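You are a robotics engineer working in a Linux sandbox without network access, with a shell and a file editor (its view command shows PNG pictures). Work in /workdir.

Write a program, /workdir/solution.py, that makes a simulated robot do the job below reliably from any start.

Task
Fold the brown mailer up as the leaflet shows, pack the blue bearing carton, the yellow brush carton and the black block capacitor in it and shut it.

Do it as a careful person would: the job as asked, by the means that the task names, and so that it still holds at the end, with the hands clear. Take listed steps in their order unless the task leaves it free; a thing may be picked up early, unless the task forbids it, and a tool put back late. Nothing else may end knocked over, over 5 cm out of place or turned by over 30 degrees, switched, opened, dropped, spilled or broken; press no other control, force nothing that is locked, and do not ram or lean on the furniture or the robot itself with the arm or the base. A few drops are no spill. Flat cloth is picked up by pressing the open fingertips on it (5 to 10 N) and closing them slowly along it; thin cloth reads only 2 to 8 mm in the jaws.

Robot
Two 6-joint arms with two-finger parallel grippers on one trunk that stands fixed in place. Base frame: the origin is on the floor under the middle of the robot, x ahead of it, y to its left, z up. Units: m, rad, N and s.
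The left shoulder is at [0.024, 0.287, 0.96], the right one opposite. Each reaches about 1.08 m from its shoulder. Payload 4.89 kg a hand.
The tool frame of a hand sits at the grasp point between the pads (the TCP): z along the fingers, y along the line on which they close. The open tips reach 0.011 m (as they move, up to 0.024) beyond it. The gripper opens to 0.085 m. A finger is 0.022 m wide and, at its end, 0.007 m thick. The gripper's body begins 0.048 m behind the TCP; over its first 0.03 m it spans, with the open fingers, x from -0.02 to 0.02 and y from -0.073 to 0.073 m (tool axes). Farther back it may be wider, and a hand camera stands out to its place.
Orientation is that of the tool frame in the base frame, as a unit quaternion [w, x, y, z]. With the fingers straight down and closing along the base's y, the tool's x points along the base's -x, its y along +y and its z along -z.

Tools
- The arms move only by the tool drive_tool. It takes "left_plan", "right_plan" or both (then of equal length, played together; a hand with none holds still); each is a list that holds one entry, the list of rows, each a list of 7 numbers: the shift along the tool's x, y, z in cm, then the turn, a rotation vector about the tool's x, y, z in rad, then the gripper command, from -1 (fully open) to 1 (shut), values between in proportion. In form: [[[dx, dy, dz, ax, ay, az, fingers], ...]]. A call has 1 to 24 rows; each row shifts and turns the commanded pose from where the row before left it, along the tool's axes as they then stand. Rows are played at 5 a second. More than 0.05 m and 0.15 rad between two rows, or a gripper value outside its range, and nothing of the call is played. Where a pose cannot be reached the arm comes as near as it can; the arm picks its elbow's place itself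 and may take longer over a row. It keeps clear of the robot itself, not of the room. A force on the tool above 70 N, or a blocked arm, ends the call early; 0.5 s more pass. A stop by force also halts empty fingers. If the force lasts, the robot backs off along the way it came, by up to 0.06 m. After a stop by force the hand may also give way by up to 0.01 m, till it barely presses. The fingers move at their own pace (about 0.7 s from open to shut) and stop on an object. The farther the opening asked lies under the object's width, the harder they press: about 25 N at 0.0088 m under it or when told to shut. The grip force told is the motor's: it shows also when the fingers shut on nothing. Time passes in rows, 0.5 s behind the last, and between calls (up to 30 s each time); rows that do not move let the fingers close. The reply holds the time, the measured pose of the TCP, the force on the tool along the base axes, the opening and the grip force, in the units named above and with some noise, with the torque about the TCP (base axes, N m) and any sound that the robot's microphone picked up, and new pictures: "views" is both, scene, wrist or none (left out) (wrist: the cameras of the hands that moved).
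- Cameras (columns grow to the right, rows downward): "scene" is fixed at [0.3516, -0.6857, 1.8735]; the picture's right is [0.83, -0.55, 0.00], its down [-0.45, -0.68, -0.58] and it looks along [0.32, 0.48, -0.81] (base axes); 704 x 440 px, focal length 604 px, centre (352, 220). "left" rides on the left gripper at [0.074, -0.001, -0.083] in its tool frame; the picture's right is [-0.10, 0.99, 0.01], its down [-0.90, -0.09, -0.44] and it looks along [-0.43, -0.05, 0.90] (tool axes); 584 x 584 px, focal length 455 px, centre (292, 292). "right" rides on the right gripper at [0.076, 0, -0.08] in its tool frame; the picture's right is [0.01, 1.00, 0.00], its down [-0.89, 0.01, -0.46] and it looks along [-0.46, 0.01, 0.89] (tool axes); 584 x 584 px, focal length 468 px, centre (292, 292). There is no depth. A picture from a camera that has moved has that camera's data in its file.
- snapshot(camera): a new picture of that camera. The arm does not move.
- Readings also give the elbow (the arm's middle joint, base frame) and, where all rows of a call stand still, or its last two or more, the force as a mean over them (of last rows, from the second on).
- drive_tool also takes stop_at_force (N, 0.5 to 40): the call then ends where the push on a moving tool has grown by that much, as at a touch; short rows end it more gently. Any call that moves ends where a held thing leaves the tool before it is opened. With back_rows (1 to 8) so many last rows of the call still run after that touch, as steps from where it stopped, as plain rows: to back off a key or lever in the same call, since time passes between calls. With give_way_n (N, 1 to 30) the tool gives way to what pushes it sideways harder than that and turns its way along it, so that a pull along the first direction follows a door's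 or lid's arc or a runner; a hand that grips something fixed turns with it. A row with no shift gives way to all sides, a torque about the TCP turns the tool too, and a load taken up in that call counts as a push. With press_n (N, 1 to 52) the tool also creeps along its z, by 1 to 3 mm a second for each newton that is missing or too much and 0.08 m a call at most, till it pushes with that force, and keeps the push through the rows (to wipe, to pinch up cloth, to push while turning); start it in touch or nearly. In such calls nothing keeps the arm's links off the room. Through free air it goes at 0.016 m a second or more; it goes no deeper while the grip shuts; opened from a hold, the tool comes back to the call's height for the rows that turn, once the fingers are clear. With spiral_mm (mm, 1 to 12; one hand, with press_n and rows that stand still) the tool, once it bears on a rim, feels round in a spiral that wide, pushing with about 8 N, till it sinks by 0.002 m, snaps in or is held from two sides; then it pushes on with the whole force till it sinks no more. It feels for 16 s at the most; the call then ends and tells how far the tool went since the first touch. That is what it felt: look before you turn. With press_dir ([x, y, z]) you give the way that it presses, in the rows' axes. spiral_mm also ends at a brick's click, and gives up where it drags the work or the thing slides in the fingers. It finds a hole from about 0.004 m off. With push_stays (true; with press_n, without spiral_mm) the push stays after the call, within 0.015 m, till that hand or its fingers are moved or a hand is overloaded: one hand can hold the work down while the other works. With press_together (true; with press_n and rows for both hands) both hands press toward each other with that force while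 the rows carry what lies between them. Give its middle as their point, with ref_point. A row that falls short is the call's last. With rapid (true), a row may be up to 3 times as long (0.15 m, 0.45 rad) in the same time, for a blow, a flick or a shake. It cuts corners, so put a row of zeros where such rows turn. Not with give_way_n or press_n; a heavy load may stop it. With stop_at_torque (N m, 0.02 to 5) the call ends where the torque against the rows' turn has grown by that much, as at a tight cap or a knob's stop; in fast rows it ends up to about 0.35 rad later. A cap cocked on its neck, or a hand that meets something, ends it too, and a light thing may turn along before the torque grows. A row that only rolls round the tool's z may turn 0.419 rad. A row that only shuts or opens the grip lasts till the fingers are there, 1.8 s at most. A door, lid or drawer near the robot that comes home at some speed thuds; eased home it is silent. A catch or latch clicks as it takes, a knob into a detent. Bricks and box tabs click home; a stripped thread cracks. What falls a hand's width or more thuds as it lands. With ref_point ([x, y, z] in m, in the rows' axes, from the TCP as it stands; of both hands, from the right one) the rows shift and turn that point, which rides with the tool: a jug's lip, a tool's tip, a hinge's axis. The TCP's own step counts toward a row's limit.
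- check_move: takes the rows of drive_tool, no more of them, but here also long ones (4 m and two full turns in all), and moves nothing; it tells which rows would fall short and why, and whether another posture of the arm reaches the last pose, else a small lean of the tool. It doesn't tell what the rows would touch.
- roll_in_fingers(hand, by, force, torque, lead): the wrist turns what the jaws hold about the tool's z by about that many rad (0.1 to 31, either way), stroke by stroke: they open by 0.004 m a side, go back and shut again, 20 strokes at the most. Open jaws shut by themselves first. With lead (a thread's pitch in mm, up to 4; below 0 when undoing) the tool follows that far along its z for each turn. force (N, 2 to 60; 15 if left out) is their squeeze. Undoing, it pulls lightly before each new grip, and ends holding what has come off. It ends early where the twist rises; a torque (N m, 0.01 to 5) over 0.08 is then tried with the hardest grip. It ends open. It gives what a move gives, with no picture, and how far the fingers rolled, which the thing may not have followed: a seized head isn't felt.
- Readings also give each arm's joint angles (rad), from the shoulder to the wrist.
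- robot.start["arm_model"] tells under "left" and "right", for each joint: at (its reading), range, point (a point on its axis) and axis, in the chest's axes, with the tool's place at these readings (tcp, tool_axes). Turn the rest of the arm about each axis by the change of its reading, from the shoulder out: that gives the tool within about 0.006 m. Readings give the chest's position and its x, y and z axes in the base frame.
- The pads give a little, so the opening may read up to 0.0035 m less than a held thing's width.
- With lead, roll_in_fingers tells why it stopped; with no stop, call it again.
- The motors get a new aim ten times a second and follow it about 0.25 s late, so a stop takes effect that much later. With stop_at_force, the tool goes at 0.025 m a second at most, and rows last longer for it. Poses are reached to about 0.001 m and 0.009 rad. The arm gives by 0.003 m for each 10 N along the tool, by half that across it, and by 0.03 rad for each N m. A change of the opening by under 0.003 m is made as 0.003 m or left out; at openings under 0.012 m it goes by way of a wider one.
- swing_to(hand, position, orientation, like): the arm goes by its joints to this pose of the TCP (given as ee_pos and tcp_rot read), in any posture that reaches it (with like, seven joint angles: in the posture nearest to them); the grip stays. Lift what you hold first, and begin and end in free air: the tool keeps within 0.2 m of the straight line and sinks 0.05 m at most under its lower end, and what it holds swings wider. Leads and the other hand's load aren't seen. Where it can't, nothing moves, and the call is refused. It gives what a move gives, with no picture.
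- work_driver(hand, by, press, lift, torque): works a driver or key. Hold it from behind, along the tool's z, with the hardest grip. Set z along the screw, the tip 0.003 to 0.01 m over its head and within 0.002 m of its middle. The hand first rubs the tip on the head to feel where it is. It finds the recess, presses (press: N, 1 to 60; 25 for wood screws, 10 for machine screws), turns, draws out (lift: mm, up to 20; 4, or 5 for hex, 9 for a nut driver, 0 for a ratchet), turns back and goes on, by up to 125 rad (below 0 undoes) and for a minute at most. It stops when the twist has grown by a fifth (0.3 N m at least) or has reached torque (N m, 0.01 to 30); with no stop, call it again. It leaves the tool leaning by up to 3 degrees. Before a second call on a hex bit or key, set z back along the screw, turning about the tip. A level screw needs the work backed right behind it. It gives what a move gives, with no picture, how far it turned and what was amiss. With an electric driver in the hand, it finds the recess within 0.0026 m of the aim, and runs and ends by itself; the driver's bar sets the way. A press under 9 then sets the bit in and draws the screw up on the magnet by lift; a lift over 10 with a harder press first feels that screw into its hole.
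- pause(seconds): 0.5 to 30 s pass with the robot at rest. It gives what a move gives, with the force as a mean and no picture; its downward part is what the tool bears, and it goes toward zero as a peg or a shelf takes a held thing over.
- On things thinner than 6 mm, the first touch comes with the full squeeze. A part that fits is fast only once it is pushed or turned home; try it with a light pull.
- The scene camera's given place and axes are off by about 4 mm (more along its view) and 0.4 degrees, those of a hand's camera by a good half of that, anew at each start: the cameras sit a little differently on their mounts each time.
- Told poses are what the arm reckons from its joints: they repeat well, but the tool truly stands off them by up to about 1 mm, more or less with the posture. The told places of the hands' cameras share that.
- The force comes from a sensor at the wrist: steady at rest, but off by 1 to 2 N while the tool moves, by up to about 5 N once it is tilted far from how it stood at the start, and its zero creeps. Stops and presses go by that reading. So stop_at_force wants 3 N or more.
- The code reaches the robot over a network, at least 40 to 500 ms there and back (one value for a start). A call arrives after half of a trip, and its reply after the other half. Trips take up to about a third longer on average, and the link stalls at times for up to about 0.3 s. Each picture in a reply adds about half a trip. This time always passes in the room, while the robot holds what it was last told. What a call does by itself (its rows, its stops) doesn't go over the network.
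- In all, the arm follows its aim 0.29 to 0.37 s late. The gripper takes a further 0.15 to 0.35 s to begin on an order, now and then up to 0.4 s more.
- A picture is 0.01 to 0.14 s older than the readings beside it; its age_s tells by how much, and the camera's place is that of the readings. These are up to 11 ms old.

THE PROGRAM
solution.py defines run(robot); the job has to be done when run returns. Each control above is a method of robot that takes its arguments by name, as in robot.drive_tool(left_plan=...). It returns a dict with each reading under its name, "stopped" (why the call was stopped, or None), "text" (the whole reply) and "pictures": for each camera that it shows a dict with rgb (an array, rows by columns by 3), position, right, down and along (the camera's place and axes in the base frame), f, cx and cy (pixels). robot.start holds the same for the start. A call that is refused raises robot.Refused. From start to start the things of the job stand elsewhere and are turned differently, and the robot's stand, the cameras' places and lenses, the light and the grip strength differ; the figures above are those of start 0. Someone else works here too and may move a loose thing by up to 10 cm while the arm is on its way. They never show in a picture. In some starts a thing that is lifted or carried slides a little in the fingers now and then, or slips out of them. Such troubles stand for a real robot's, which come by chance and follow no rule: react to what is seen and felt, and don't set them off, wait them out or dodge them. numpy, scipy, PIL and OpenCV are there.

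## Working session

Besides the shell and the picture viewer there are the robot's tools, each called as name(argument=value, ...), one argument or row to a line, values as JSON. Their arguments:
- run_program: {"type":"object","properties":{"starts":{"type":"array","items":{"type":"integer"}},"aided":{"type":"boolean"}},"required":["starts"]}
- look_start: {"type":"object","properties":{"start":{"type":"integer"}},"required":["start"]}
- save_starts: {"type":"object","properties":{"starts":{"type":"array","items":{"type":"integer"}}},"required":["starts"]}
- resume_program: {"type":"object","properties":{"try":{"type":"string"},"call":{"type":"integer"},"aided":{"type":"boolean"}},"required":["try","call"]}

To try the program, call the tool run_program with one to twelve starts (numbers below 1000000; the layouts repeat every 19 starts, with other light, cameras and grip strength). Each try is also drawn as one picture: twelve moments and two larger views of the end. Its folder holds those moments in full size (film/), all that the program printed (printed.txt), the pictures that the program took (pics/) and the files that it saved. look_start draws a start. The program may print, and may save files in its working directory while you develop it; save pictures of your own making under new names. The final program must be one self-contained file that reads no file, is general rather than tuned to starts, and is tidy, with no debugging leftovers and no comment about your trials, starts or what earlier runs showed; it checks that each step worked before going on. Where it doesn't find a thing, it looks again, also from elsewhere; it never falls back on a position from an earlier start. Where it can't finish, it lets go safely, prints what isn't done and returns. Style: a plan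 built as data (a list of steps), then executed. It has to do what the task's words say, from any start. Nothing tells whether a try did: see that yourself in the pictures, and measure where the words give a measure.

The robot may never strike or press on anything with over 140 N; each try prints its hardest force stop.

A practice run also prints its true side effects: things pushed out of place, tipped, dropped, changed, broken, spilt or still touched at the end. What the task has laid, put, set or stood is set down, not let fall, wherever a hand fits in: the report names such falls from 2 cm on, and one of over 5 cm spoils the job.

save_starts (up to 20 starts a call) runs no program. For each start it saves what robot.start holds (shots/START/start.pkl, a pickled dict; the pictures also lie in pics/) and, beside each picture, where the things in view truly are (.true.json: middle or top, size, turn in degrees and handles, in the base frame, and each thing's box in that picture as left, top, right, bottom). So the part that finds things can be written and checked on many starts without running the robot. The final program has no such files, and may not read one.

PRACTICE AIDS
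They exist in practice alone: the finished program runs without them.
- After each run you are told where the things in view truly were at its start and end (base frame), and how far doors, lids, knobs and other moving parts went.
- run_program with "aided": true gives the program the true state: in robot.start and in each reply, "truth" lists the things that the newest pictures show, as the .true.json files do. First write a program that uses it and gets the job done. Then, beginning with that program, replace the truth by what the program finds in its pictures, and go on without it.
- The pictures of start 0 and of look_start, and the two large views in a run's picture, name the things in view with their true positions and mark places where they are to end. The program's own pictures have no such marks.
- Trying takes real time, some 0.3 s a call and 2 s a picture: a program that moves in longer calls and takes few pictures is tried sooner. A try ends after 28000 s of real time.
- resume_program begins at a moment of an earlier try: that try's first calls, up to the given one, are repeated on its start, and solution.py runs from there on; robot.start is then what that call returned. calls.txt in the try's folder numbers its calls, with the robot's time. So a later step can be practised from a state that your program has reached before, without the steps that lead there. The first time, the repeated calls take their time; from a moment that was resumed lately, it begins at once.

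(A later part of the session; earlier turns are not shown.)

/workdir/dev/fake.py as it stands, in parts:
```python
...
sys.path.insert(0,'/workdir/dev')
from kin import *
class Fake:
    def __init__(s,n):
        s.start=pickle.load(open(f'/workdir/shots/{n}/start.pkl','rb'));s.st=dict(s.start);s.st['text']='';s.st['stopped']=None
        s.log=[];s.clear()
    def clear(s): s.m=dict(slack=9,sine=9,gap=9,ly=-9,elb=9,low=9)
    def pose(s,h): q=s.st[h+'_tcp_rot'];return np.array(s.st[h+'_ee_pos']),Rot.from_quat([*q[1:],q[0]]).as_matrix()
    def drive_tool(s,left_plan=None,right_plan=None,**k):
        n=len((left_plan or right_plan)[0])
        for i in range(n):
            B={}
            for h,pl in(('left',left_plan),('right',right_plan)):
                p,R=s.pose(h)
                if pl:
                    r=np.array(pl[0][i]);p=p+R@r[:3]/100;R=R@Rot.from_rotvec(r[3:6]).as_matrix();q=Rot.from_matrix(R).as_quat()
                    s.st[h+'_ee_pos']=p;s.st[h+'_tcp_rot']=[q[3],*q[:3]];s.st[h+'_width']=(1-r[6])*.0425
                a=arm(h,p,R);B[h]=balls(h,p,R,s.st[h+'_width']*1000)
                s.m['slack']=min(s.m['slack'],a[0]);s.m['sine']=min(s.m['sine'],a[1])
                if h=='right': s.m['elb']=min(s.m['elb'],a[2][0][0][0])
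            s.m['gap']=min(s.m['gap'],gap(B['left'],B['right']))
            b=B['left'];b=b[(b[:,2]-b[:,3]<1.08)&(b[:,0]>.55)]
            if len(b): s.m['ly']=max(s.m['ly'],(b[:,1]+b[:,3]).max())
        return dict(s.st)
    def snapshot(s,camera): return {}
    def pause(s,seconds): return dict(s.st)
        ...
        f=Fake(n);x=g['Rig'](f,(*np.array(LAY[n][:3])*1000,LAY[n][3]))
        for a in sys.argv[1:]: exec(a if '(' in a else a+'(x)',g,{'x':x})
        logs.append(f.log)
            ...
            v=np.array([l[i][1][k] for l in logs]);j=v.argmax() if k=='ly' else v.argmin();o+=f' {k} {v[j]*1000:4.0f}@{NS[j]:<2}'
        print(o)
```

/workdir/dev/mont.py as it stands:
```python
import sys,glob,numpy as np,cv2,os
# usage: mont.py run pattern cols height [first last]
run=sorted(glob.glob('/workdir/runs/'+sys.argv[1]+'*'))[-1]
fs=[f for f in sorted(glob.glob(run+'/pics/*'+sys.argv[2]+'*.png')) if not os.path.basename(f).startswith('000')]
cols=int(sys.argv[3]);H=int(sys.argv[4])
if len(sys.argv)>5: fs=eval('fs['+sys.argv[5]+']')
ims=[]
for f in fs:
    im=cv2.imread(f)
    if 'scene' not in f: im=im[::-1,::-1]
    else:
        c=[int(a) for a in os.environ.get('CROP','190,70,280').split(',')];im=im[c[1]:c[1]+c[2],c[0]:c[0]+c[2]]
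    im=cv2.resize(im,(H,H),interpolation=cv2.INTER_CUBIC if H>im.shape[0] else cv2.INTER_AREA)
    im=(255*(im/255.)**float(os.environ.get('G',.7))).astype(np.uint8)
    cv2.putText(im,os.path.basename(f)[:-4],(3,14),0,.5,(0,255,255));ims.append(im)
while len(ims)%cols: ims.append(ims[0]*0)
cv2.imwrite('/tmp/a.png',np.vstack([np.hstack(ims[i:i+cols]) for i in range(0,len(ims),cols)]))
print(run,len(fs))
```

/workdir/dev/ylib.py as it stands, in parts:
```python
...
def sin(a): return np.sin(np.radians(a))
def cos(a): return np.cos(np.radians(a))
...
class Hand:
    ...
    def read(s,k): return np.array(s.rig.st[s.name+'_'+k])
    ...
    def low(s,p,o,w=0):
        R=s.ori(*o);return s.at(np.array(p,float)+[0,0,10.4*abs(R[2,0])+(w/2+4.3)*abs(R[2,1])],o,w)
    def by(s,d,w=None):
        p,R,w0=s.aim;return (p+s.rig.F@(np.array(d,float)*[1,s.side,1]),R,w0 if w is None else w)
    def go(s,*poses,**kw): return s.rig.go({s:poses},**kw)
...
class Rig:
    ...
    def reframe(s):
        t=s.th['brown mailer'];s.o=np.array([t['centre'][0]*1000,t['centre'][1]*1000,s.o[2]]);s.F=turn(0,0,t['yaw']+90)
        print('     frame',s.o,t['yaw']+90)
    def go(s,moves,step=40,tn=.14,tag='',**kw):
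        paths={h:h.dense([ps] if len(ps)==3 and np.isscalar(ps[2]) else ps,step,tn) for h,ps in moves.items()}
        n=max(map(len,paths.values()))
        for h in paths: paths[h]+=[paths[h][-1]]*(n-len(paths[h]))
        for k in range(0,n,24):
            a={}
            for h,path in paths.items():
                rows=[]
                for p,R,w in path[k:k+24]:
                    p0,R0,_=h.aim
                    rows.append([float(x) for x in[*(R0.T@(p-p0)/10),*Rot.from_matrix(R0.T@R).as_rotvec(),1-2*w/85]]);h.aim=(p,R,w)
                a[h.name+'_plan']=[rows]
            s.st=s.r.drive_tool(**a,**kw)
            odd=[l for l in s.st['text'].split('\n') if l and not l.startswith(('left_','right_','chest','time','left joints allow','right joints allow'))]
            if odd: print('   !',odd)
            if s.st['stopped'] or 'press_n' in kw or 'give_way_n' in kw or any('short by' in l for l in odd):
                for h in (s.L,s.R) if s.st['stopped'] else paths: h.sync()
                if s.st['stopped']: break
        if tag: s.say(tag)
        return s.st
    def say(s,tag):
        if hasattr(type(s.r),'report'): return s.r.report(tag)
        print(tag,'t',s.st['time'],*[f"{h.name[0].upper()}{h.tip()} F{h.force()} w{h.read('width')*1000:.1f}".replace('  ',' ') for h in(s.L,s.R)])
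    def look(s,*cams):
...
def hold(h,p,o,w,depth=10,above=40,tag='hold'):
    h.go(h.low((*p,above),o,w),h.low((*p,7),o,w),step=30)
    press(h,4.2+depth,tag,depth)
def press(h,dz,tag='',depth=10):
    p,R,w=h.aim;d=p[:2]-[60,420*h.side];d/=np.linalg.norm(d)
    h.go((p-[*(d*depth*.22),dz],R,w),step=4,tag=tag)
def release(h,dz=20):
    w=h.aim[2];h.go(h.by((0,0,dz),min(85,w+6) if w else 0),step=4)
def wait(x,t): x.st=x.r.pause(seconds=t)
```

resume_program(
  try="018_start0",
  call=51,
  aided=true,
)

```text
start 0: the program ran to its end; ended at 244 s after 43 calls; force stops 6, the hardest at 101 N; side effects: none; picture: runs/019_start0/film.png
truly, at the start (base frame, m): brown mailer middle [0.726, 0.012, 0.729], turned -86.0 degrees; blue bearing carton middle [0.72, -0.328, 0.745], turned 178.0 degrees; brown mailer inside top [0.73, 0.012, 0.731], turned -86.0 degrees; yellow brush carton middle [0.824, -0.337, 0.745], turned -48.0 degrees; black block capacitor middle [0.916, -0.324, 0.746], turned -79.0 degrees; brown mailer left front ear middle [0.643, 0.119, 0.729], turned to -0.0 degrees (shut 90.0, open 0.0); brown mailer left outer wall middle [0.717, 0.146, 0.729], turned to -0.0 degrees (shut 90.0, open 0.0); brown mailer left wall top middle [0.714, 0.184, 0.729], turned to -0.0 degrees (shut 90.0, open 0.0); brown mailer front wall middle [0.649, 0.007, 0.729], turned to -0.0 degrees (shut 90.0, open 0.0); brown mailer left inner wall middle [0.711, 0.222, 0.729], turned to -0.0 degrees (shut 90.0, open 0.0); brown mailer left back ear middle [0.793, 0.13, 0.729], turned to 0.0 degrees (shut 90.0, open 0.0); brown mailer back wall middle [0.803, 0.017, 0.729], turned to -0.0 degrees (shut 90.0, open 0.0); brown mailer right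 front ear middle [0.658, -0.106, 0.729], turned to -0.0 degrees (shut 90.0, open 0.0); brown mailer left lid wing middle [0.868, 0.134, 0.729], turned to 0.0 degrees (shut 90.0, open 0.0); order board middle [0.816, -0.325, 0.733], turned -95.0 degrees; brown mailer right inner wall middle [0.74, -0.198, 0.729], turned to -0.0 degrees (shut 90.0, open 0.0)
truly, at the end (base frame, m): brown mailer middle [0.703, 0.024, 0.729], turned -76.0 degrees; blue bearing carton middle [0.72, -0.328, 0.745], turned 178.0 degrees; brown mailer inside top [0.707, 0.025, 0.731], turned -76.0 degrees; yellow brush carton middle [0.824, -0.337, 0.745], turned -48.0 degrees; black block capacitor middle [0.916, -0.324, 0.746], turned -79.0 degrees; brown mailer left front ear middle [0.621, 0.119, 0.76], turned to -1.5 degrees (shut 90.0, open 0.0); brown mailer left back ear middle [0.719, 0.135, 0.766], turned to 57.6 degrees (shut 90.0, open 0.0); brown mailer lid middle [0.79, 0.046, 0.83], turned to 0.1 degrees (shut 90.0, open 0.0); brown mailer left outer wall middle [0.67, 0.153, 0.729], turned to -0.0 degrees (shut 90.0, open 0.0); brown mailer left lid wing middle [0.762, 0.154, 0.827], turned to -1.3 degrees (shut 90.0, open 0.0); brown mailer tuck flap middle [0.819, 0.053, 0.895], turned to 1.2 degrees (shut 90.0, open 0.0); brown mailer left wall top middle [0.661, 0.191, 0.729], turned to 0.9 degrees (shut 90.0, open 0.0); brown mailer right lid wing middle [0.816, -0.063, 0.828], turned to 0.1 degrees (shut 90.0, open 0.0); brown mailer back wall middle [0.758, 0.038, 0.762], turned to 64.4 degrees (shut 90.0, open 0.0); brown mailer front wall middle [0.649, 0.01, 0.761], turned to 65.6 degrees (shut 90.0, open 0.0); brown mailer left inner wall middle [0.652, 0.228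, 0.73], turned to 0.2 degrees (shut 90.0, open 0.0)
truly, parts that move: brown mailer left front ear turns from 90 (shut) to 0 (open) degrees: -0 at the start, -5.9 to 12.4 on the way, -1.5 at the end; brown mailer left outer wall turns from 90 (shut) to 0 (open) degrees: -0 at the start, -0 to 3.6 on the way, -0 at the end; brown mailer left wall top turns from 90 (shut) to 0 (open) degrees: -0 at the start, -0.5 to 0.9 on the way, 0.9 at the end; brown mailer front wall turns from 90 (shut) to 0 (open) degrees: -0 at the start, -0 to 137.9 on the way, 65.6 at the end; brown mailer left inner wall turns from 90 (shut) to 0 (open) degrees: -0 at the start, -0 to 0.6 on the way, 0.2 at the end; brown mailer left back ear turns from 90 (shut) to 0 (open) degrees: 0 at the start, -1.5 to 99.3 on the way, 57.6 at the end; brown mailer back wall turns from 90 (shut) to 0 (open) degrees: -0 at the start, -0 to 88.6 on the way, 64.4 at the end; brown mailer right front ear turns from 90 (shut) to 0 (open) degrees: -0 at the start, -21.3 to 11.4 on the way, -15.8 at the end
.6  7.5] F[ 0.4 -39.3 -0.9] w0.0
     box [-18.2  40.8   1.5] 27.0 0 FW=138 BW=68 LFE=-4 LBE=-1 RFE=-3 RBE=-1
   ! ['stops so far: 3, the hardest at 84 N']
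     box [-22.7  32.4   1.5] 16.0 0 FW=82 BW=69 LFE=-1 LBE=-1 RFE=-21 RBE=-1
   ! ['stops so far: 3, the hardest at 84 N']
   ! ['stops so far: 3, the hardest at 84 N']
ears done t 187.2 L[ 0.3 48.6 136.1] F[-0.3 -0.  1.2] w46.1 R[-14.6 -97.1 86.3] F[-1.2 -0.1 -0.5] w0.0
     frame [703.   46.  727.5] 16.0
   ! ['stops so far: 3, the hardest at 84 N']
   ! ['stops so far: 3, the hardest at 84 N']
   ! ['stops so far: 3, the hardest at 84 N']
hold t 195.2 L[-75.4 125.1 129.3] F[-0. -0.1 1.1] w0.0 R[ 0.8 -48.  2.8] F[-1.4 -6. 14.2] w42.8
   ! ['stops so far: 4, the hardest at 101 N', 'stopped in row 6 (left hand): the force on the tool passed its limit at 101 N (the readings are from after the stop); the commanded pose is now the measured one']
   ! ['stops so far: 5, the hardest at 101 N', 'stopped in row 11 (left hand): the force on the tool passed its limit at 76 N (the readings are from after the stop); the commanded pose is now the measured one']
ear touch t 200.7 L[-27.9 122.7 63.8] F[-1.2 2.8 7.6] w0.0 R[ 1.9 -46.  2. ] F[-1.  0.9 1.9] w41.8
   ! ['stops so far: 6, the hardest at 101 N', 'stopped in row 8 (left hand): the force on the tool passed its limit at 82 N (the readings are from after the stop); the commanded pose is now the measured one']
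ear in t 203.2 L[-14.4 122.4 62.3] F[0.1 3.6 7.9] w0.0 R[ 1.5 -46.6  2.5] F[-0.9 0.8 0.9] w41.8
     box [0.7 6.  1.5] 16.0 0 FW=101 BW=69 LFE=10 LBE=-1 RFE=-21 RBE=-1
   ! ['stops so far: 6, the hardest at 101 N']
     box [-7.3 -7.3  1.5] 16.0 0 FW=82 BW=69 LBE=-1 RFE=-21 RBE=-1
   ! ['stops so far: 6, the hardest at 101 N']
   ! ['stops so far: 6, the hardest at 101 N']
ear touch t 220.7 L[ 51.2 137.4  9. ] F[-0.9 0.9 1.9] w0.0 R[ 2.1 -47.  4.4] F[-1.5 -2.2 6.1] w41.0
   ! ['stops so far: 6, the hardest at 101 N']
ear in t 226.8 L[26.2 82.8 8.1] F[-1.5 3.8 3.2] w0.0 R[ 3.1 -47.3  5.7] F[-0.1 -3.2 8.3] w40.7
     box [ -5.1 -21.4   1.5] 14.0 0 FW=67 BW=60 LFE=-2 LBE=99 RFE=-19 RBE=-1 LT=1 LW=-1
   ! ['stops so far: 6, the hardest at 101 N']
     box [ -5.1 -21.4   1.5] 14.0 0 FW=66 BW=64 LFE=-2 LBE=58 RFE=-16 RBE=-1 LT=1 LW=-1
   ! ['stops so far: 6, the hardest at 101 N']
   ! ['stops so far: 6, the hardest at 101 N']
ears done t 243.3 L[-14.8 97.1 86. ] F[-0.1 0.4 1.2] w0.0 R[ 1.4 -46.5 131.7] F[ 0.  0. -1.2] w46.1
     frame [704.   24.  727.5] 14.0
```

```bash
cd /workdir && head -c 1500 dev/geo.py; grep -v "^   ! \['stops so far: [0-9]*, the hardest at [0-9]* N'\]" runs/019_start0/printed.txt | head -14 | cut -c1-200; python3 dev/mont.py 019 '' 4 400 '0:12'
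```

```text
import json,numpy as np,collections
acc=collections.defaultdict(list)
for s in range(19):
    th={}
    for c in ['scene','left','right']:
        for t in json.load(open(f'shots/{s}/pics/000_{c}.true.json'))['things']: th[t['name']]=t
    c=np.array(th['brown mailer']['centre'][:2])
    d=np.array(th['brown mailer left inner wall']['centre'][:2])-c
    v=d/np.linalg.norm(d);u=np.array([v[1],-v[0]])
    for n,t in th.items():
        if 'pivot' in t:
            f=lambda p:[(np.array(p[:2])-c)@u,(np.array(p[:2])-c)@v]
            acc[n].append(f(t['pivot'])+f(t['centre'])+(f(t['handles'][0]) if 'handles' in t else [0,0]))
for n,a in sorted(acc.items()): print(n,len(a),np.round(np.mean(a,0)*1000,1))
hold t 139.1 L[-1.2 48.4 3.9] F[-0.9 6.8 15.8] w42.5 R[ -75.1 -124.2 129.7] F[-0.1 -0.4 -1. ] w0.0
   ! ['stops so far: 1, the hardest at 84 N', 'stopped in row 6 (right hand): the force on the tool passed its limit at 84 N (the readings are from after the stop); the commanded pose is now the measu
   ! ['stops so far: 2, the hardest at 84 N', 'stopped in row 11 (right hand): the force on the tool passed its limit at 76 N (the readings are from after the stop); the commanded pose is now the meas
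ear touch t 144.9 L[ 0.5 47.9 5.4] F[-0.7 -0.3 1.7] w40.0 R[ -20.2 -123.6  57.9] F[-1. -2.3 5. ] w0.0
   ! ['stops so far: 3, the hardest at 84 N', 'stopped in row 10 (right hand): the force on the tool passed its limit at 79 N (the readings are from after the stop); the commanded pose is now the meas
ear in t 147.8 L[ 0.2 48.2 5.9] F[-2.5 -0.5 4.4] w40.0 R[ -11.7 -123.5  56.1] F[-1.8 -1.5 6.5] w0.0
     box [ 1.  -0.2  2.5] 10.0 0 FW=106 BW=78 LFE=-1 LBE=-1 RFE=10 RBE=-1 RT=1
     box [-18.   24.5   1.5] 22.0 0 FW=137 BW=69 LFE=-4 LBE=-1 RFE=-4 RBE=-1
ear touch t 165.1 L[ 0.3 47.8 6.6] F[-0.2 0.6 4. ] w40.0 R[ 52.2 -138.4  8.9] F[-0.7 -0.9 -0.5] w0.0
ear in t 170.7 L[ 1.7 59.1 7.3] F[-3.8 38.3 9.6] w33.1 R[ 30. -97.6  7.5] F[ 0.4 -39.3 -0.9] w0.0
     box [-18.2  40.8   1.5] 27.0 0 FW=138 BW=68 LFE=-4 LBE=-1 RFE=-3 RBE=-1
     box [-22.7  32.4   1.5] 16.0 0 FW=82 BW=69 LFE=-1 LBE=-1 RFE=-21 RBE=-1
ears done t 187.2 L[ 0.3 48.6 136.1] F[-0.3 -0.  1.2] w46.1 R[-14.6 -97.1 86.3] F[-1.2 -0.1 -0.5] w0.0
     frame [703.   46.  727.5] 16.0
/workdir/runs/019_start0 12
```

View /tmp/a.png

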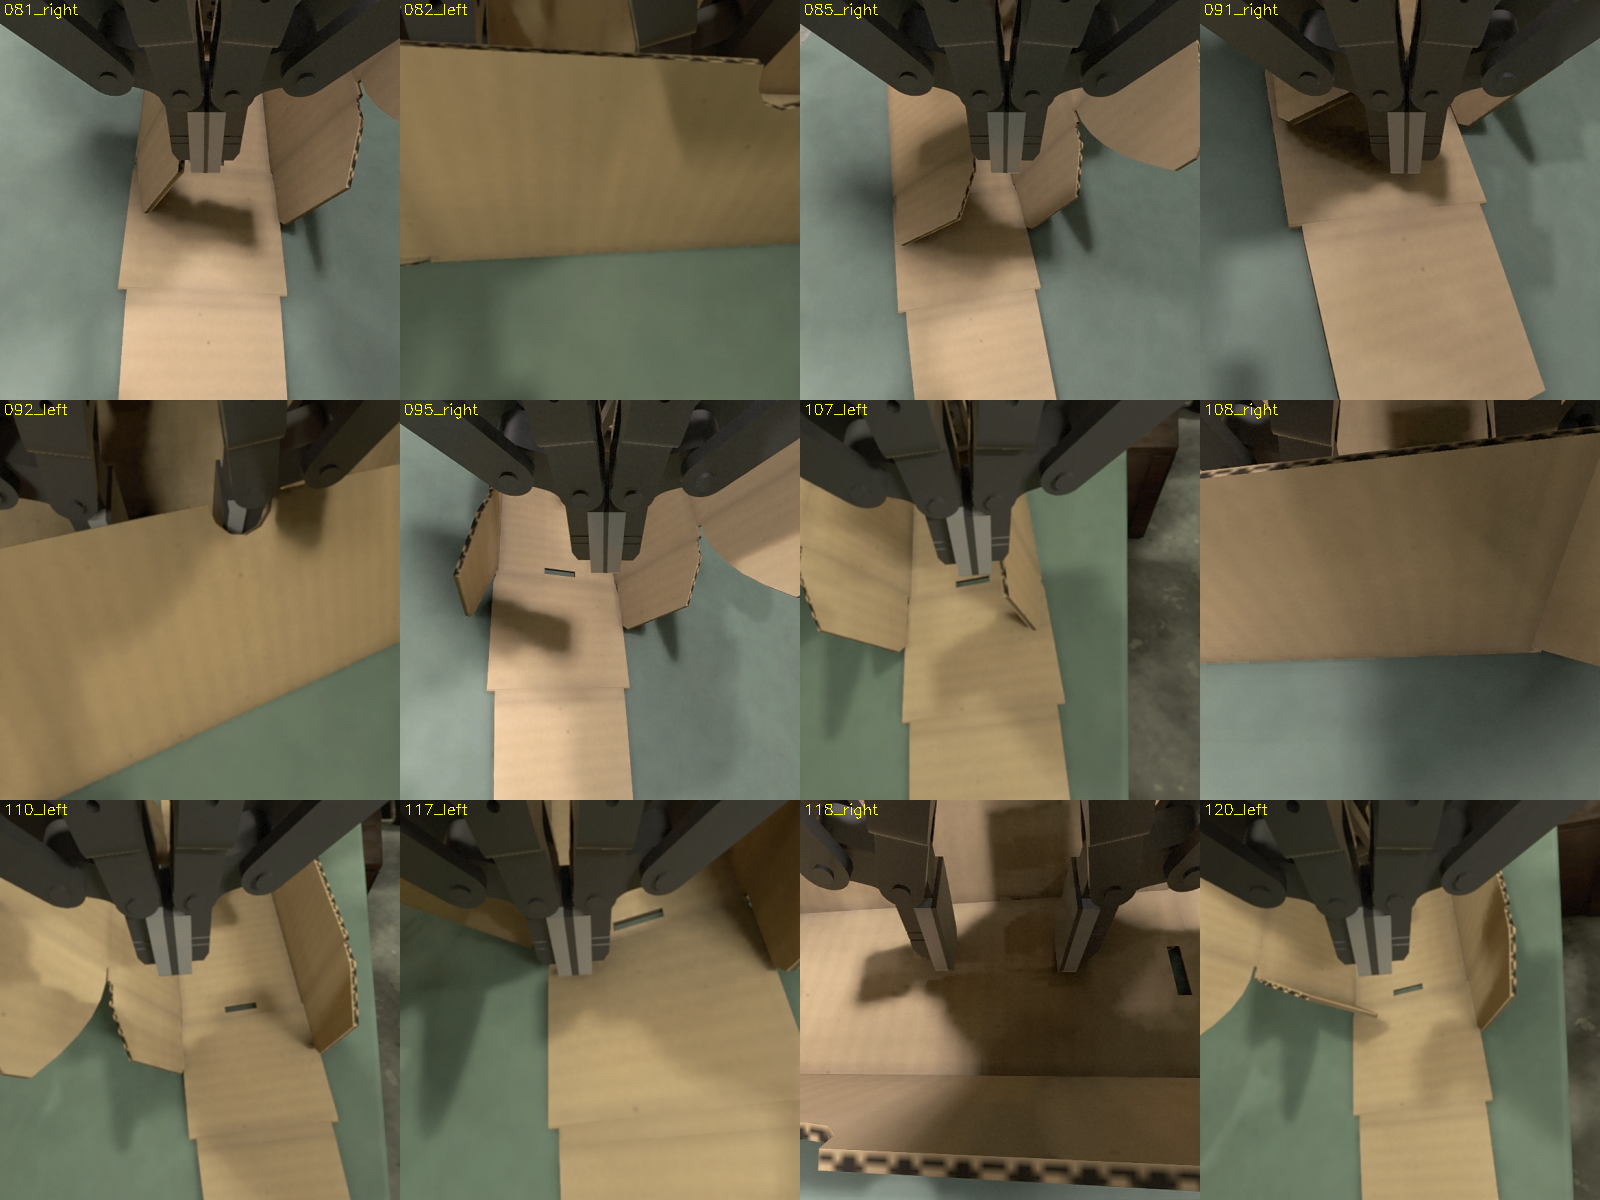

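```bash
cd /workdir && cat > dev/model.py <<'E'
import numpy as np
from scipy.spatial.transform import Rotation as Rot
def sym(h): return h+[(u,-v) for u,v in h[::-1]]
def symu(h): return h+[(-u,v) for u,v in h[::-1]]
PAN={'BASE':(None,(0,0),(1,0),sym([(-41.5,98.4),(41.5,98.4)])),
 'FW':('BASE',(-41.5,0),(0,1),sym([(-41.5,95),(-112.2,95),(-112.2,10.5),(-104.8,7.4),(-101.7,0.1)])),
 'BW':('BASE',(41.5,0),(0,-1),sym([(41.5,95),(112.6,95)])),
 'LID':('BW',(112.6,0),(0,-1),sym([(112.6,87),(192,87)])),
 'TUCK':('LID',(192,0),(0,-1),sym([(192,82),(234,82),(245,79),(253,71),(256,60)]))}
for n,s in(('L',1),('R',-1)):
    m=lambda P:[(u,s*v) for u,v in P]
    ear=[(44,94.9),(44,128),(47,131),(94,131),(110,107),(111,94.9)]
    PAN[n+'FE']=('FW',(0,s*94.9),(s,0),m([(-u,v) for u,v in ear]))
    PAN[n+'BE']=('BW',(0,s*94.9),(s,0),m(ear))
    PAN[n+'O']=('BASE',(0,s*98.4),(s,0),m(symu([(43,98.4),(43,170.5)])))
    PAN[n+'T']=(n+'O',(0,s*169.3),(s,0),m(symu([(39.5,169.3),(39.5,176)])))
    PAN[n+'I']=(n+'T',(0,s*176),(s,0),m(symu([(39.5,176),(36,243.5),(9.5,243.5),(9.5,246)])))
    PAN[n+'W']=('LID',(0,s*86.5),(s,0),m([(113.5,86.5),(116,104),(124,121),(135,136),(147,148),(156,148),(165,141),(184,86.5)]))
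def frames(ang):
    T={'BASE':(np.eye(3),np.array([0,0,1.4]))}
    for n,(par,o,ax,_) in PAN.items():
        if par:
            R=Rot.from_rotvec(np.array([*ax,0.])*ang.get(n,0),degrees=True).as_matrix();o=np.array([*o,0.])
            Rp,tp=T[par];T[n]=(Rp@R,tp+Rp@(o-R@o))
    return T
def sdf(n,T,P):
    R,t=T[n];q=(P-t)@R;A=np.array(PAN[n][3],float);B=np.roll(A,-1,0);E=B-A
    d=q[:,None,:2]-A;k=np.clip((d*E).sum(2)/(E*E).sum(1),0,1);d2=np.linalg.norm(d-k[...,None]*E,axis=2).min(1)
    c=((A[:,1]>q[:,None,1])!=(B[:,1]>q[:,None,1]))&(d[...,0]<E[:,0]*d[...,1]/np.where(E[:,1]==0,1e-9,E[:,1]))
    d2=np.where(c.sum(1)%2,-d2,d2);dz=abs(q[:,2])-1.4
    return np.where((d2>0)&(dz>0),np.hypot(d2,dz),np.maximum(d2,dz)),q
def reach(w): return 11+np.sqrt(57.5**2-(37-(85.4-w)/2)**2)-44
_G={}
def gripper(w):
    "surface points in the TCP frame"
    w=round(w)
    if w in _G: return _G[w]
    rc=reach(w);h=w/2;out=[]
    def line(a,b,xs,st=3):
        for p in np.linspace(a,b,int(np.linalg.norm(np.subtract(a,b))/st)+2):
            for x in np.linspace(-xs,xs,7):
                for s in(-1,1): out.append((x,s*p[0],p[1]))
    line((h,rc),(h+4.3,rc),10.4,2);line((h,rc),(h,rc-37),10.4);line((h+4.3,rc),(h+13,rc-8),10.4);line((h+13,rc-8),(h+13,rc-37),10.4)
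    line((h+13,rc-37),(h+32,rc-48),14);line((h,rc-37),(h+1,rc-50),14);line((h+1,rc-50),(5,-48),19.5,5)
    kn=(62+w*.13,-62+w*.05);line((h+32,rc-48),kn,14,5);line(kn,(kn[0],kn[1]-18),14,5);line((kn[0],kn[1]-18),(40,-85),14,6)
    for z in range(-71,-250,-10):
        for a in np.arange(0,6.28,.25): out.append((40*np.cos(a),40*np.sin(a),z))
    for x0,x1,y,z0,z1 in((-55,-35,20,-66,-106),(60,90,18,-68,-100)):
        for x in np.linspace(x0,x1,4):
            for yy in np.linspace(-y,y,5):
                for z in np.linspace(z0,z1,5): out.append((x,yy,z))
    _G[w]=np.array(out);return _G[w]
E
python3 - <<'E'
s=open('/workdir/dev/fake.py').read()
s=s.replace("from kin import *","from kin import *\nimport model as M")
s=s.replace("elb=9,low=9)","elb=9,low=9,near={},peak={})")
s=s.replace("s.log=[];s.clear()","s.log=[];s.clear();s.ang={};s.act=[];s.geo=False")
s=s.replace("            s.m['gap']=min(","            if s.geo: s.touch([h for h,pl in(('left',left_plan),('right',right_plan)) if pl])\n            s.m['gap']=min(")
s=s.replace("    def snapshot","""    def model(s,act,ang): s.ang.update(ang);s.act=act.split();s.rest={a:s.ang.get(a,0) for a in s.act}
    def touch(s,moving):
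        P={}
        for h in('left','right'):
            p,R=s.pose(h);P[h]=(p*1000+M.gripper(s.st[h+'_width']*1000)@R.T-s.x.o)@s.x.F
        Q=np.vstack([P[h] for h in moving])
        for a in s.act:
            d=lambda v:M.sdf(a.split(':')[-1],M.frames({**s.ang,a.split(':')[0]:v}),Q)[0].min()
            j=a.split(':')[0];v=s.ang.get(j,0)+25
            while d(v)<0 and v<175: v+=5
            while v>s.rest.get(a,0) and d(v-1)>0: v-=1
            s.ang[j]=v;dd,q=M.sdf(a.split(':')[-1],M.frames(s.ang),Q)
            s.m['peak'].setdefault(a,[]).append((v,*(q[dd.argmin(),:2] if dd.min()<2 else (0,0))))
        T=M.frames(s.ang)
        for h in P:
            for n in list(M.PAN)+['table']:
                if h in moving and n in [a.split(':')[-1] for a in s.act]: continue
                d=P[h][:,2].min() if n=='table' else M.sdf(n,T,P[h])[0].min();k=h[0]+':'+n
                if d<7: s.m['near'][k]=min(s.m['near'].get(k,9),round(d))
    def snapshot""")
s=s.replace("        for a in sys.argv[1:]","        f.x=x;f.geo=len(NS)==1;x.reframe=lambda:0\n        for a in sys.argv[1:]")
s=s.replace("        print(o)","""        m=logs[0][i][1]
        if len(NS)==1: o=f"{tag:10} gap {m['gap']*1000:.0f} "
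        print(o,*[f'{k}={v}' for k,v in m['near'].items()],*[a+' '+' '.join('%.0f(%.0f,%.0f)'%t for t in v[::-max(1,len(v)//9)][::-1] if t[1] or t[2]) for a,v in m['peak'].items()])""")
open('/workdir/dev/fake.py','w').write(s)
s=open('/workdir/dev/ylib.py').read()
s=s.replace("    def say(s,tag):","    def model(s,act='',**ang):\n        if hasattr(type(s.r),'model'): s.r.model(act,ang)\n    def say(s,tag):")
s=s.replace("'right joints allow'))]","'right joints allow','stops so far'))]").replace("if s.st['stopped']: break","if s.st['stopped']:\n                    if 'stop_at_force' not in kw: s.say('STOP');s.look('scene',*paths);raise SystemExit\n                    break")
s=s.replace("depth*.22","depth*.12")
open('/workdir/dev/ylib.py','w').write(s)
E
cat > dev/sb.py <<'E'
def ears(x,W,H,fw=81.5,bw=78):
    oh=(0,8,0);n=W.name[0].upper()
    x.go({H:[H.low((0,45,130),oh,40)],W:[W.at((-75,125,130),(8,0,90))]},tag='above')
    x.model(FW=fw,BW=bw)
    hold(H,(0,45),oh,40,10)
    arc=lambda r,As:[(r*sin(a)-1.4*cos(a),r*cos(a)+1.4*sin(a)) for a in As]
    for e,wall,fwd,path in ((-1,fw,8,[(-40,20),(-28,20),(-16,16),(-6,12),(3,7),(12,3)]+arc(24,range(90,161,10))),
                             (1,bw,22,[(-14,44),(-14,33)]+[(-14+36*sin(a),33*cos(a)) for a in (5,10,20,30,45,60,75)]+arc(25,range(100,161,10)))):
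        z=22;o=(fwd,0,90);pt=(-10.4,-e*13,-8);k=n+('FE','BE')[e>0]
        def at(du,dv,z=z): return W.at((e*(41.5+22/np.tan(np.radians(wall))-du),94.9+dv,z),o,0,pt)
        W.go(at(path[0][0]+(50 if e>0 else -12),path[0][1]+(15 if e>0 else 0),100),at(path[0][0]+(30 if e>0 else 0),path[0][1]+(10 if e>0 else 0),30),at(*path[0]),step=25,tag='near')
        x.model(k)
        W.go(at(*path[1]),step=4,tag='ear touch')
        W.go(*[at(*p) for p in path[2:]],step=6,tag='ear in');wait(x,5)
        x.look(W)
        x.model(k,**{k:90})
        W.go(at(30,-8),at(40,0),at(45,8),at(45,8,100),step=8,tag='out')
        x.look(W);x.model()
    release(H);H.go(H.by((0,0,110)),tag='ears done')
    x.reframe()
def stage_b(x):
    L,R=x.L,x.R
    x.go({R:[R.at((120,200,160),(10,20,45)),R.at((-20,190,160),(8,0,90))],L:[L.by((0,10,120))]})
    ears(x,R,L)
    ears(x,L,R)
E
(cat dev/ylib.py dev/sb.py; echo "def run(robot): stage_b(Rig(robot,(731,18,727.5,10)))") > solution.py; time NS=[0] python3 dev/fake.py stage_b
```

```text
above      gap 92 
hold       gap 94  l:BASE=-1 l:LID=3 l:table=-7
near       gap 91  l:BASE=-1 l:LID=3 l:table=-7 r:RFE=-1
ear touch  gap 84  l:BASE=-1 l:LID=3 l:table=-7 RFE 26(-106,-112) 27(-104,-113) 35(-104,-114) 42(-103,-116)
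ear in     gap 31  l:BASE=-1 l:LID=3 l:table=-7 r:FW=-1 RFE 52(-103,-117) 64(-100,-120) 81(-110,-104) 104(-108,-109) 176(-97,-96) 226(-103,-98) 266(-111,-99) 303(-103,-95) 353(-99,-97) 403(-94,-98)
out        gap 32  l:BASE=-1 l:LID=3 l:table=-7 r:FW=-1 r:LID=6 r:RW=0 RFE 200(-103,-100) 178(-110,-107) 114(-108,-107)
near       gap 85  l:BASE=-1 l:LID=3 l:table=-7 r:RW=3 r:RBE=4 r:RO=6
ear touch  gap 74  l:BASE=-1 l:LID=3 l:table=-7 r:RO=6 r:RW=2 RBE 0(92,-132) 26(84,-131) 44(93,-127)
ear in     gap 20  l:BASE=-1 l:LID=3 l:table=-7 r:RO=5 r:RW=-1 r:FW=-1 r:RFE=-1 r:BASE=5 RBE 48(92,-129) 41(80,-131) 36(67,-131) 49(85,-127) 64(84,-129) 78(83,-130) 91(97,-125) 104(94,-130) 121(58,-119) 142(59,-119) 162(61,-120)
out        gap 24  l:BASE=-1 l:LID=3 l:table=-7 r:BASE=5 r:FW=-1 r:RFE=-1 r:RO=5 RBE 133(58,-120) 109(56,-125)
ears done  gap 58  l:BASE=-1 l:LID=4 l:table=-3
above      gap 48 
hold       gap 94  r:RFE=-1 r:RBE=0 r:BASE=-1 r:LID=3 r:table=-7
near       gap 91  r:BASE=-1 r:LID=3 r:RFE=0 r:RBE=0 r:table=-7 l:LFE=-1
ear touch  gap 84  r:BASE=-1 r:LID=3 r:RFE=0 r:RBE=0 r:table=-7 LFE 26(-106,112) 27(-104,113) 35(-104,114) 42(-103,116)
ear in     gap 31  r:BASE=-1 r:LID=3 r:RFE=0 r:RBE=0 r:table=-7 l:FW=-1 LFE 52(-103,117) 64(-100,120) 81(-110,104) 104(-108,109) 176(-97,96) 226(-103,98) 266(-111,99) 303(-103,95) 353(-99,97) 403(-94,98)
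out        gap 32  l:FW=-1 r:BASE=-1 r:LID=3 r:RFE=0 r:RBE=0 r:table=-7 l:LID=6 l:LW=0 LFE 200(-103,100) 178(-110,107) 114(-108,107)
near       gap 85  r:BASE=-1 r:LID=3 r:RFE=0 r:RBE=0 r:table=-7 l:LW=3 l:LBE=4 l:LO=6
ear touch  gap 74  l:LO=6 l:LW=2 r:BASE=-1 r:LID=3 r:RFE=0 r:RBE=0 r:table=-7 LBE 0(92,132) 26(84,131) 44(93,127)
ear in     gap 20  l:LO=5 l:LW=-1 r:BASE=-1 r:LID=3 r:RFE=0 r:RBE=0 r:table=-7 l:FW=-1 l:LFE=-1 l:BASE=5 LBE 48(92,129) 41(80,131) 36(67,131) 49(85,127) 64(84,129) 78(83,130) 91(97,125) 104(94,130) 121(58,119) 142(59,119) 162(61,120)
out        gap 24  l:BASE=5 l:FW=-1 l:LFE=-1 l:LO=5 r:BASE=-1 r:LID=3 r:RFE=0 r:RBE=0 r:table=-7 LBE 133(58,120) 109(56,125)
ears done  gap 58  r:BASE=-1 r:LID=4 r:RFE=-1 r:RBE=-1 r:table=-3
real	0m11.987s
user	0m11.405s
sys	0m0.100s
```

```bash
cd /workdir
cat > dev/sb.py <<'E'
SWEEP=[(22,21),(32,14.4),(38,8),(36,-1),(30,-9),(21,-15)]
def ears(x,W,H,fw=81.5,bw=78):
    oh=(5,3,0);n=W.name[0].upper()
    x.go({H:[H.low((-10,52,130),oh)],W:[W.at((-10,165,110),(20,8,25))]},tag='above')
    x.model(FW=fw,BW=bw)
    hold(H,(2,52),oh,0,13)
    for e,wall,fwd,z,path in ((1,bw,20,34,[(0,62,25),(-10,49,25),(-8,45,25),(3,41,20),(13,32,10)]+SWEEP),
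                              (-1,fw,6,44,[(-28,37),(-12,37),(0,34),(11,27)]+SWEEP)):
        k=n+('FE','BE')[e>0]
        def at(du,dv,spin=0,up=0): return W.at((e*(41.5+z/np.tan(np.radians(wall))-du),94.9+dv,z+up),(fwd,8,spin),0,(0,0,-8))
        W.go(at(path[0][0]+20*(e>0),*path[0][1:],up=55),at(*path[0]),step=25,tag='near')
        x.model(k)
        W.go(at(*path[1]),at(*path[2]),step=4,tag='ear touch')
        W.go(*[at(*p) for p in path[3:]],step=6,tag='ear in');wait(x,6)
        x.look(W)
        x.model(k,**{k:90})
        W.go(*[at(*p) for p in SWEEP[-2:0:-1]],at(34,24),at(34+15*(e>0),26,up=55),step=10,tag='out')
        x.look(W);x.model()
    release(H);H.go(H.by((-10,0,110)),tag='ears done')
    x.reframe()
def stage_b(x):
    L,R=x.L,x.R
    x.go({R:[R.at((120,200,160),(10,20,25)),R.at((-20,190,160),(8,0,25))],L:[L.by((0,10,120)),L.low((-30,170,140),(0,0,45))]})
    ears(x,R,L)
    ears(x,L,R)
E
(cat dev/ylib.py dev/sb.py; echo "def run(robot): stage_b(Rig(robot,(731,18,727.5,10)))") > solution.py; NS=[0] python3 dev/fake.py stage_b | sed 's/[lr]:BASE=-1 //; s/[lr]:table=-10//'
```

```text
above      gap 121 
hold       gap 119  
near       gap 105  
ear touch  gap 89   r:RW=-1 RBE 0(94,-132) 5(92,-131) 11(90,-131)
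ear in     gap 32   r:RW=1 r:BW=6 RBE 30(95,-130) 47(75,-131) 63(74,-130) 79(66,-127) 90(68,-130) 102(74,-124) 120(75,-125) 139(76,-125) 164(70,-116)
out        gap 34   RBE 150(69,-116) 139(76,-125) 120(75,-125) 102(74,-124) 90(68,-130)
near       gap 97  
ear touch  gap 93   RFE 1(-99,-121) 8(-99,-120) 15(-101,-120) 23(-86,-118) 30(-86,-118)
ear in     gap 44   r:FW=6 RFE 40(-85,-118) 51(-85,-119) 60(-84,-120) 67(-84,-123) 73(-83,-125) 79(-83,-128) 85(-82,-129) 90(-82,-116) 98(-82,-119) 104(-81,-122) 113(-81,-123) 122(-82,-124) 132(-82,-123) 142(-82,-124) 153(-83,-124) 163(-84,-125)
out        gap 45   RFE 153(-83,-124) 142(-82,-124) 122(-82,-124) 104(-81,-122) 90(-82,-116)
ears done  gap 63  l:table=-7
above      gap 67 
hold       gap 119  r:RFE=0 r:RBE=4 
near       gap 105  r:RFE=0 r:RBE=4 
ear touch  gap 89  l:LW=-1 r:RFE=0 r:RBE=4  LBE 0(94,132) 5(92,131) 11(90,131)
ear in     gap 32  l:LW=1 r:RFE=0 r:RBE=4  l:BW=6 LBE 30(95,130) 47(75,131) 63(74,130) 79(66,127) 90(68,130) 102(74,124) 120(75,125) 139(76,125) 164(70,116)
out        gap 34  r:RFE=0 r:RBE=4  LBE 150(69,116) 139(76,125) 120(75,125) 102(74,124) 90(68,130)
near       gap 96  r:RFE=0 r:RBE=4 
ear touch  gap 92  r:RFE=0 r:RBE=4  LFE 1(-99,121) 8(-99,120) 15(-101,120) 23(-86,118) 30(-86,118)
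ear in     gap 44  r:RFE=0 r:RBE=4  l:FW=6 LFE 40(-85,118) 51(-85,119) 60(-84,120) 67(-84,123) 73(-83,125) 79(-83,128) 85(-82,129) 90(-82,116) 98(-82,119) 104(-81,122) 113(-81,123) 122(-82,124) 132(-82,123) 142(-82,124) 153(-83,124) 163(-84,125)
out        gap 45  r:RFE=0 r:RBE=4  LFE 153(-83,124) 142(-82,124) 122(-82,124) 104(-81,122) 90(-82,116)
ears done  gap 63  r:RFE=0 r:RBE=5 r:table=-7
```

```bash
cd /workdir && sed -i 's/(1,bw,20,34,/(1,bw,27,30,/; s/hold(H,(2,52)/hold(H,(5,46)/' dev/sb.py && (cat dev/ylib.py dev/sb.py; echo "def run(robot): stage_b(Rig(robot,(731,18,727.5,10)))") > solution.py; NS=[0] python3 dev/fake.py stage_b | sed 's/[lr]:BASE=-1 //; s/[lr]:table=-10//' | head -12 | cut -c1-110
```

```text
above      gap 121 
hold       gap 117   l:LID=7
near       gap 97  l:LID=7 
ear touch  gap 80  l:LID=7  r:RW=4 RBE 0(88,-133) 4(93,-131) 12(93,-131) 17(90,-131)
ear in     gap 23  l:LID=7  r:BW=5 RBE 34(89,-131) 48(91,-131) 63(68,-130) 79(61,-126) 90(64,-129) 102(71,-125
out        gap 26  l:LID=7  RBE 150(66,-116) 138(73,-125) 119(71,-126) 102(71,-125) 90(64,-129)
near       gap 93  l:LID=7 
ear touch  gap 89  l:LID=7  RFE 1(-99,-121) 8(-99,-120) 15(-101,-120) 23(-86,-118) 30(-86,-118)
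ear in     gap 40  l:LID=7  r:FW=6 RFE 40(-85,-118) 51(-85,-119) 60(-84,-120) 67(-84,-123) 73(-83,-125) 79(-83
out        gap 41  l:LID=7  RFE 153(-83,-124) 142(-82,-124) 122(-82,-124) 104(-81,-122) 90(-82,-116)
ears done  gap 58  l:table=-7
above      gap 63 
```

resume_program(
  try="018_start0",
  call=51,
  aided=true,
)

```text
start 0: the program ran to its end; ended at 245 s after 39 calls; force stops 0; side effects: none; picture: runs/020_start0/film.png
truly, at the start (base frame, m): brown mailer middle [0.726, 0.012, 0.729], turned -86.0 degrees; blue bearing carton middle [0.72, -0.328, 0.745], turned 178.0 degrees; brown mailer inside top [0.73, 0.012, 0.731], turned -86.0 degrees; yellow brush carton middle [0.824, -0.337, 0.745], turned -48.0 degrees; black block capacitor middle [0.916, -0.324, 0.746], turned -79.0 degrees; brown mailer left front ear middle [0.643, 0.119, 0.729], turned to -0.0 degrees (shut 90.0, open 0.0); brown mailer left outer wall middle [0.717, 0.146, 0.729], turned to -0.0 degrees (shut 90.0, open 0.0); brown mailer left wall top middle [0.714, 0.184, 0.729], turned to -0.0 degrees (shut 90.0, open 0.0); brown mailer front wall middle [0.649, 0.007, 0.729], turned to -0.0 degrees (shut 90.0, open 0.0); brown mailer left inner wall middle [0.711, 0.222, 0.729], turned to -0.0 degrees (shut 90.0, open 0.0); brown mailer left back ear middle [0.793, 0.13, 0.729], turned to 0.0 degrees (shut 90.0, open 0.0); brown mailer back wall middle [0.803, 0.017, 0.729], turned to -0.0 degrees (shut 90.0, open 0.0); brown mailer right front ear middle [0.658, -0.106, 0.729], turned to -0.0 degrees (shut 90.0, open 0.0); brown mailer left lid wing middle [0.868, 0.134, 0.729], turned to 0.0 degrees (shut 90.0, open 0.0); order board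 middle [0.816, -0.325, 0.733], turned -95.0 degrees; brown mailer right inner wall middle [0.74, -0.198, 0.729], turned to -0.0 degrees (shut 90.0, open 0.0)
truly, at the end (base frame, m): brown mailer middle [0.753, 0.025, 0.729], turned -80.0 degrees; blue bearing carton middle [0.72, -0.328, 0.745], turned 178.0 degrees; brown mailer inside top [0.757, 0.026, 0.731], turned -80.0 degrees; yellow brush carton middle [0.824, -0.337, 0.745], turned -48.0 degrees; black block capacitor middle [0.916, -0.324, 0.746], turned -79.0 degrees; brown mailer left front ear middle [0.689, 0.128, 0.763], turned to 1.3 degrees (shut 90.0, open 0.0); brown mailer lid middle [0.847, 0.041, 0.827], turned to 0.6 degrees (shut 90.0, open 0.0); brown mailer left back ear middle [0.778, 0.13, 0.767], turned to 76.9 degrees (shut 90.0, open 0.0); brown mailer front wall middle [0.707, 0.017, 0.764], turned to 81.6 degrees (shut 90.0, open 0.0); brown mailer left outer wall middle [0.73, 0.157, 0.729], turned to 0.0 degrees (shut 90.0, open 0.0); brown mailer right back ear middle [0.812, -0.064, 0.767], turned to 80.7 degrees (shut 90.0, open 0.0); brown mailer right lid wing middle [0.865, -0.069, 0.825], turned to 0.1 degrees (shut 90.0, open 0.0); brown mailer left wall top middle [0.723, 0.195, 0.729], turned to 1.0 degrees (shut 90.0, open 0.0); brown mailer right front ear middle [0.727, -0.094, 0.763], turned to 1.3 degrees (shut 90.0, open 0.0); brown mailer back wall middle [0.811, 0.035, 0.761], turned to 60.9 degrees (shut 90.0, open 0.0); brown mailer tuck flap middle [0.88, 0.047, 0.89], turned to 1.3 degrees (shut 90.0, open 0.0)
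truly, parts that move: brown mailer left front ear turns from 90 (shut) to 0 (open) degrees: -0 at the start, -0.9 to 8.3 on the way, 1.3 at the end; brown mailer left outer wall turns from 90 (shut) to 0 (open) degrees: -0 at the start, -0 to 0.1 on the way, 0 at the end; brown mailer left wall top turns from 90 (shut) to 0 (open) degrees: -0 at the start, -0.1 to 1.1 on the way, 1 at the end; brown mailer front wall turns from 90 (shut) to 0 (open) degrees: -0 at the start, -0 to 93 on the way, 81.6 at the end; brown mailer left inner wall turns from 90 (shut) to 0 (open) degrees: -0 at the start, -0 to 0.1 on the way, 0.1 at the end; brown mailer left back ear turns from 90 (shut) to 0 (open) degrees: 0 at the start, -1.5 to 133.4 on the way, 76.9 at the end; brown mailer back wall turns from 90 (shut) to 0 (open) degrees: -0 at the start, -0 to 78.3 on the way, 60.9 at the end; brown mailer right front ear turns from 90 (shut) to 0 (open) degrees: -0 at the start, -0.9 to 6.9 on the way, 1.3 at the end
 F[-1. -9.8 -0.5] w0.0
ear in t 147.4 L[ 5.1 46.7 3.1] F[-1.6 3.6 24.9] w0.0 R[ 29.4 -79.1 22.9] F[-2.5 -2.2 -1.1] w0.0
     box [2.1 0.6 1.5] 11.0 0 FW=82 BW=60 LID=1 LFE=-1 LBE=-1 RFE=-1 RBE=137
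out t 159.1 L[ 5.3 46.7 3.1] F[-1.6 3.2 24.9] w0.0 R[  1.3 -119.5  78. ] F[-1.5 -0.2 -1.2] w0.0
     box [2.1 0.6 1.5] 11.0 0 FW=82 BW=62 LID=1 LFE=-1 LBE=-1 RFE=-1 RBE=81
near t 162.3 L[ 5.2 46.6 3.1] F[-1.7 3.1 25.3] w0.0 R[ -75.5 -130.5  36.2] F[ 0.1 -0.4 0.4] w0.0
ear touch t 165.4 L[ 5.2 46.6 3.1] F[-1.3 2.8 24.9] w0.0 R[ -47.7 -127.  36. ] F[-1.9 -0.5 -1.8] w0.0
ear in t 169.9 L[ 8. 48.  3.4] F[ 5.4 5.9 23.7] w0.0 R[-26.7 -78.5 36.7] F[-0.1 -0.7 -0.9] w0.0
     box [14.2  5.6  1.5] 22.0 0 FW=87 BW=62 LID=1 LFE=-1 LBE=-1 RFE=1 RBE=81 RT=1
out t 181.7 L[ 7.3 47.6 3. ] F[ 3.5 5.1 23.9] w0.0 R[ -13.3 -119.5  91. ] F[-0.6 -0.4 -1.4] w0.0
     box [14.2  5.6  1.5] 22.0 0 FW=82 BW=62 LID=1 LFE=-1 LBE=-1 RFE=1 RBE=81 RT=1
ears done t 186.7 L[ -7.  47.5 121.3] F[-0.5 0.8 0.6] w0.0 R[ -13.3 -119.3  90.8] F[-1.1 -0.3 -1.3] w0.0
     frame [744.   26.  727.5] 22.0
above t 189.8 L[ -9.5 165.6 110.3] F[0.2 0. 1.3] w0.0 R[-10.1 -51.2 131.3] F[-0.8 -0.2 -0.8] w0.0
hold t 194.6 L[-10. 165.1 110.2] F[0.1 1. 1.3] w0.0 R[ 5.1 -46.  3.4] F[-2.5 -0.4 24.2] w0.0
near t 198.2 L[ 51.9 155.7 23.1] F[0.3 0.6 2.6] w0.0 R[ 5.2 -46.  3.4] F[-2.8 -0.7 23.8] w0.0
ear touch t 200.9 L[ 60.6 143.  24.3] F[ 1.3 13.1 4.8] w0.0 R[ 5.6 -46.9  3.2] F[-1.5 -2.3 23.7] w0.0
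ear in t 205.7 L[29.7 79.5 23.3] F[-2.1 1.6 1.8] w0.0 R[ 5.4 -47.5  3.5] F[-2.8 -4.4 23.7] w0.0
     box [-1.1 -2.8  1.5] 21.0 0 FW=82 BW=52 LID=1 LFE=-1 LBE=133 RFE=1 RBE=81 RT=1
out t 217.4 L[ 1.8 120.  78.3] F[0.7 0.1 1.1] w0.0 R[ 5.5 -47.4  3.5] F[-2.8 -3.7 23.7] w0.0
     box [-1.1 -2.8  1.5] 21.0 0 FW=82 BW=59 LID=1 LFE=-1 LBE=77 RFE=1 RBE=81 RT=1
near t 220.6 L[-75.9 131.  35.9] F[0.6 0.3 0.7] w0.0 R[ 5.6 -47.4  3.5] F[-2.3 -4.1 23.5] w0.0
ear touch t 223.7 L[-48.1 127.9 36.3] F[-0.9 0.8 0.8] w0.0 R[ 5.6 -47.4  3.5] F[-2.2 -4.4 23.6] w0.0
ear in t 228.2 L[-26.7 78.9 36.9] F[-0.5 1.6 0.6] w0.0 R[ 8.2 -48.7  3.5] F[ 4.6 -6.4 21.4] w0.0
     box [10.4 -6.3  1.5] 11.0 0 FW=93 BW=60 LID=1 LBE=77 RFE=1 RBE=81 LT=1 RT=1
out t 239.9 L[-12.6 120.4 91. ] F[-0.2 0.5 0.2] w0.0 R[ 7.2 -47.6  3.4] F[ 2.6 -4.7 22.6] w0.0
     box [10.8 -5.4  1.5] 10.0 0 FW=82 BW=60 LFE=1 LBE=77 RFE=1 RBE=81 LT=1 RT=1
ears done t 245.0 L[-12.5 120.3 90.6] F[-0.2 0.5 0.4] w0.0 R[ -6.6 -45.7 120.7] F[-0.3 -0.4 -0.8] w0.0
     frame [756.   25.  727.5] 10.0
```

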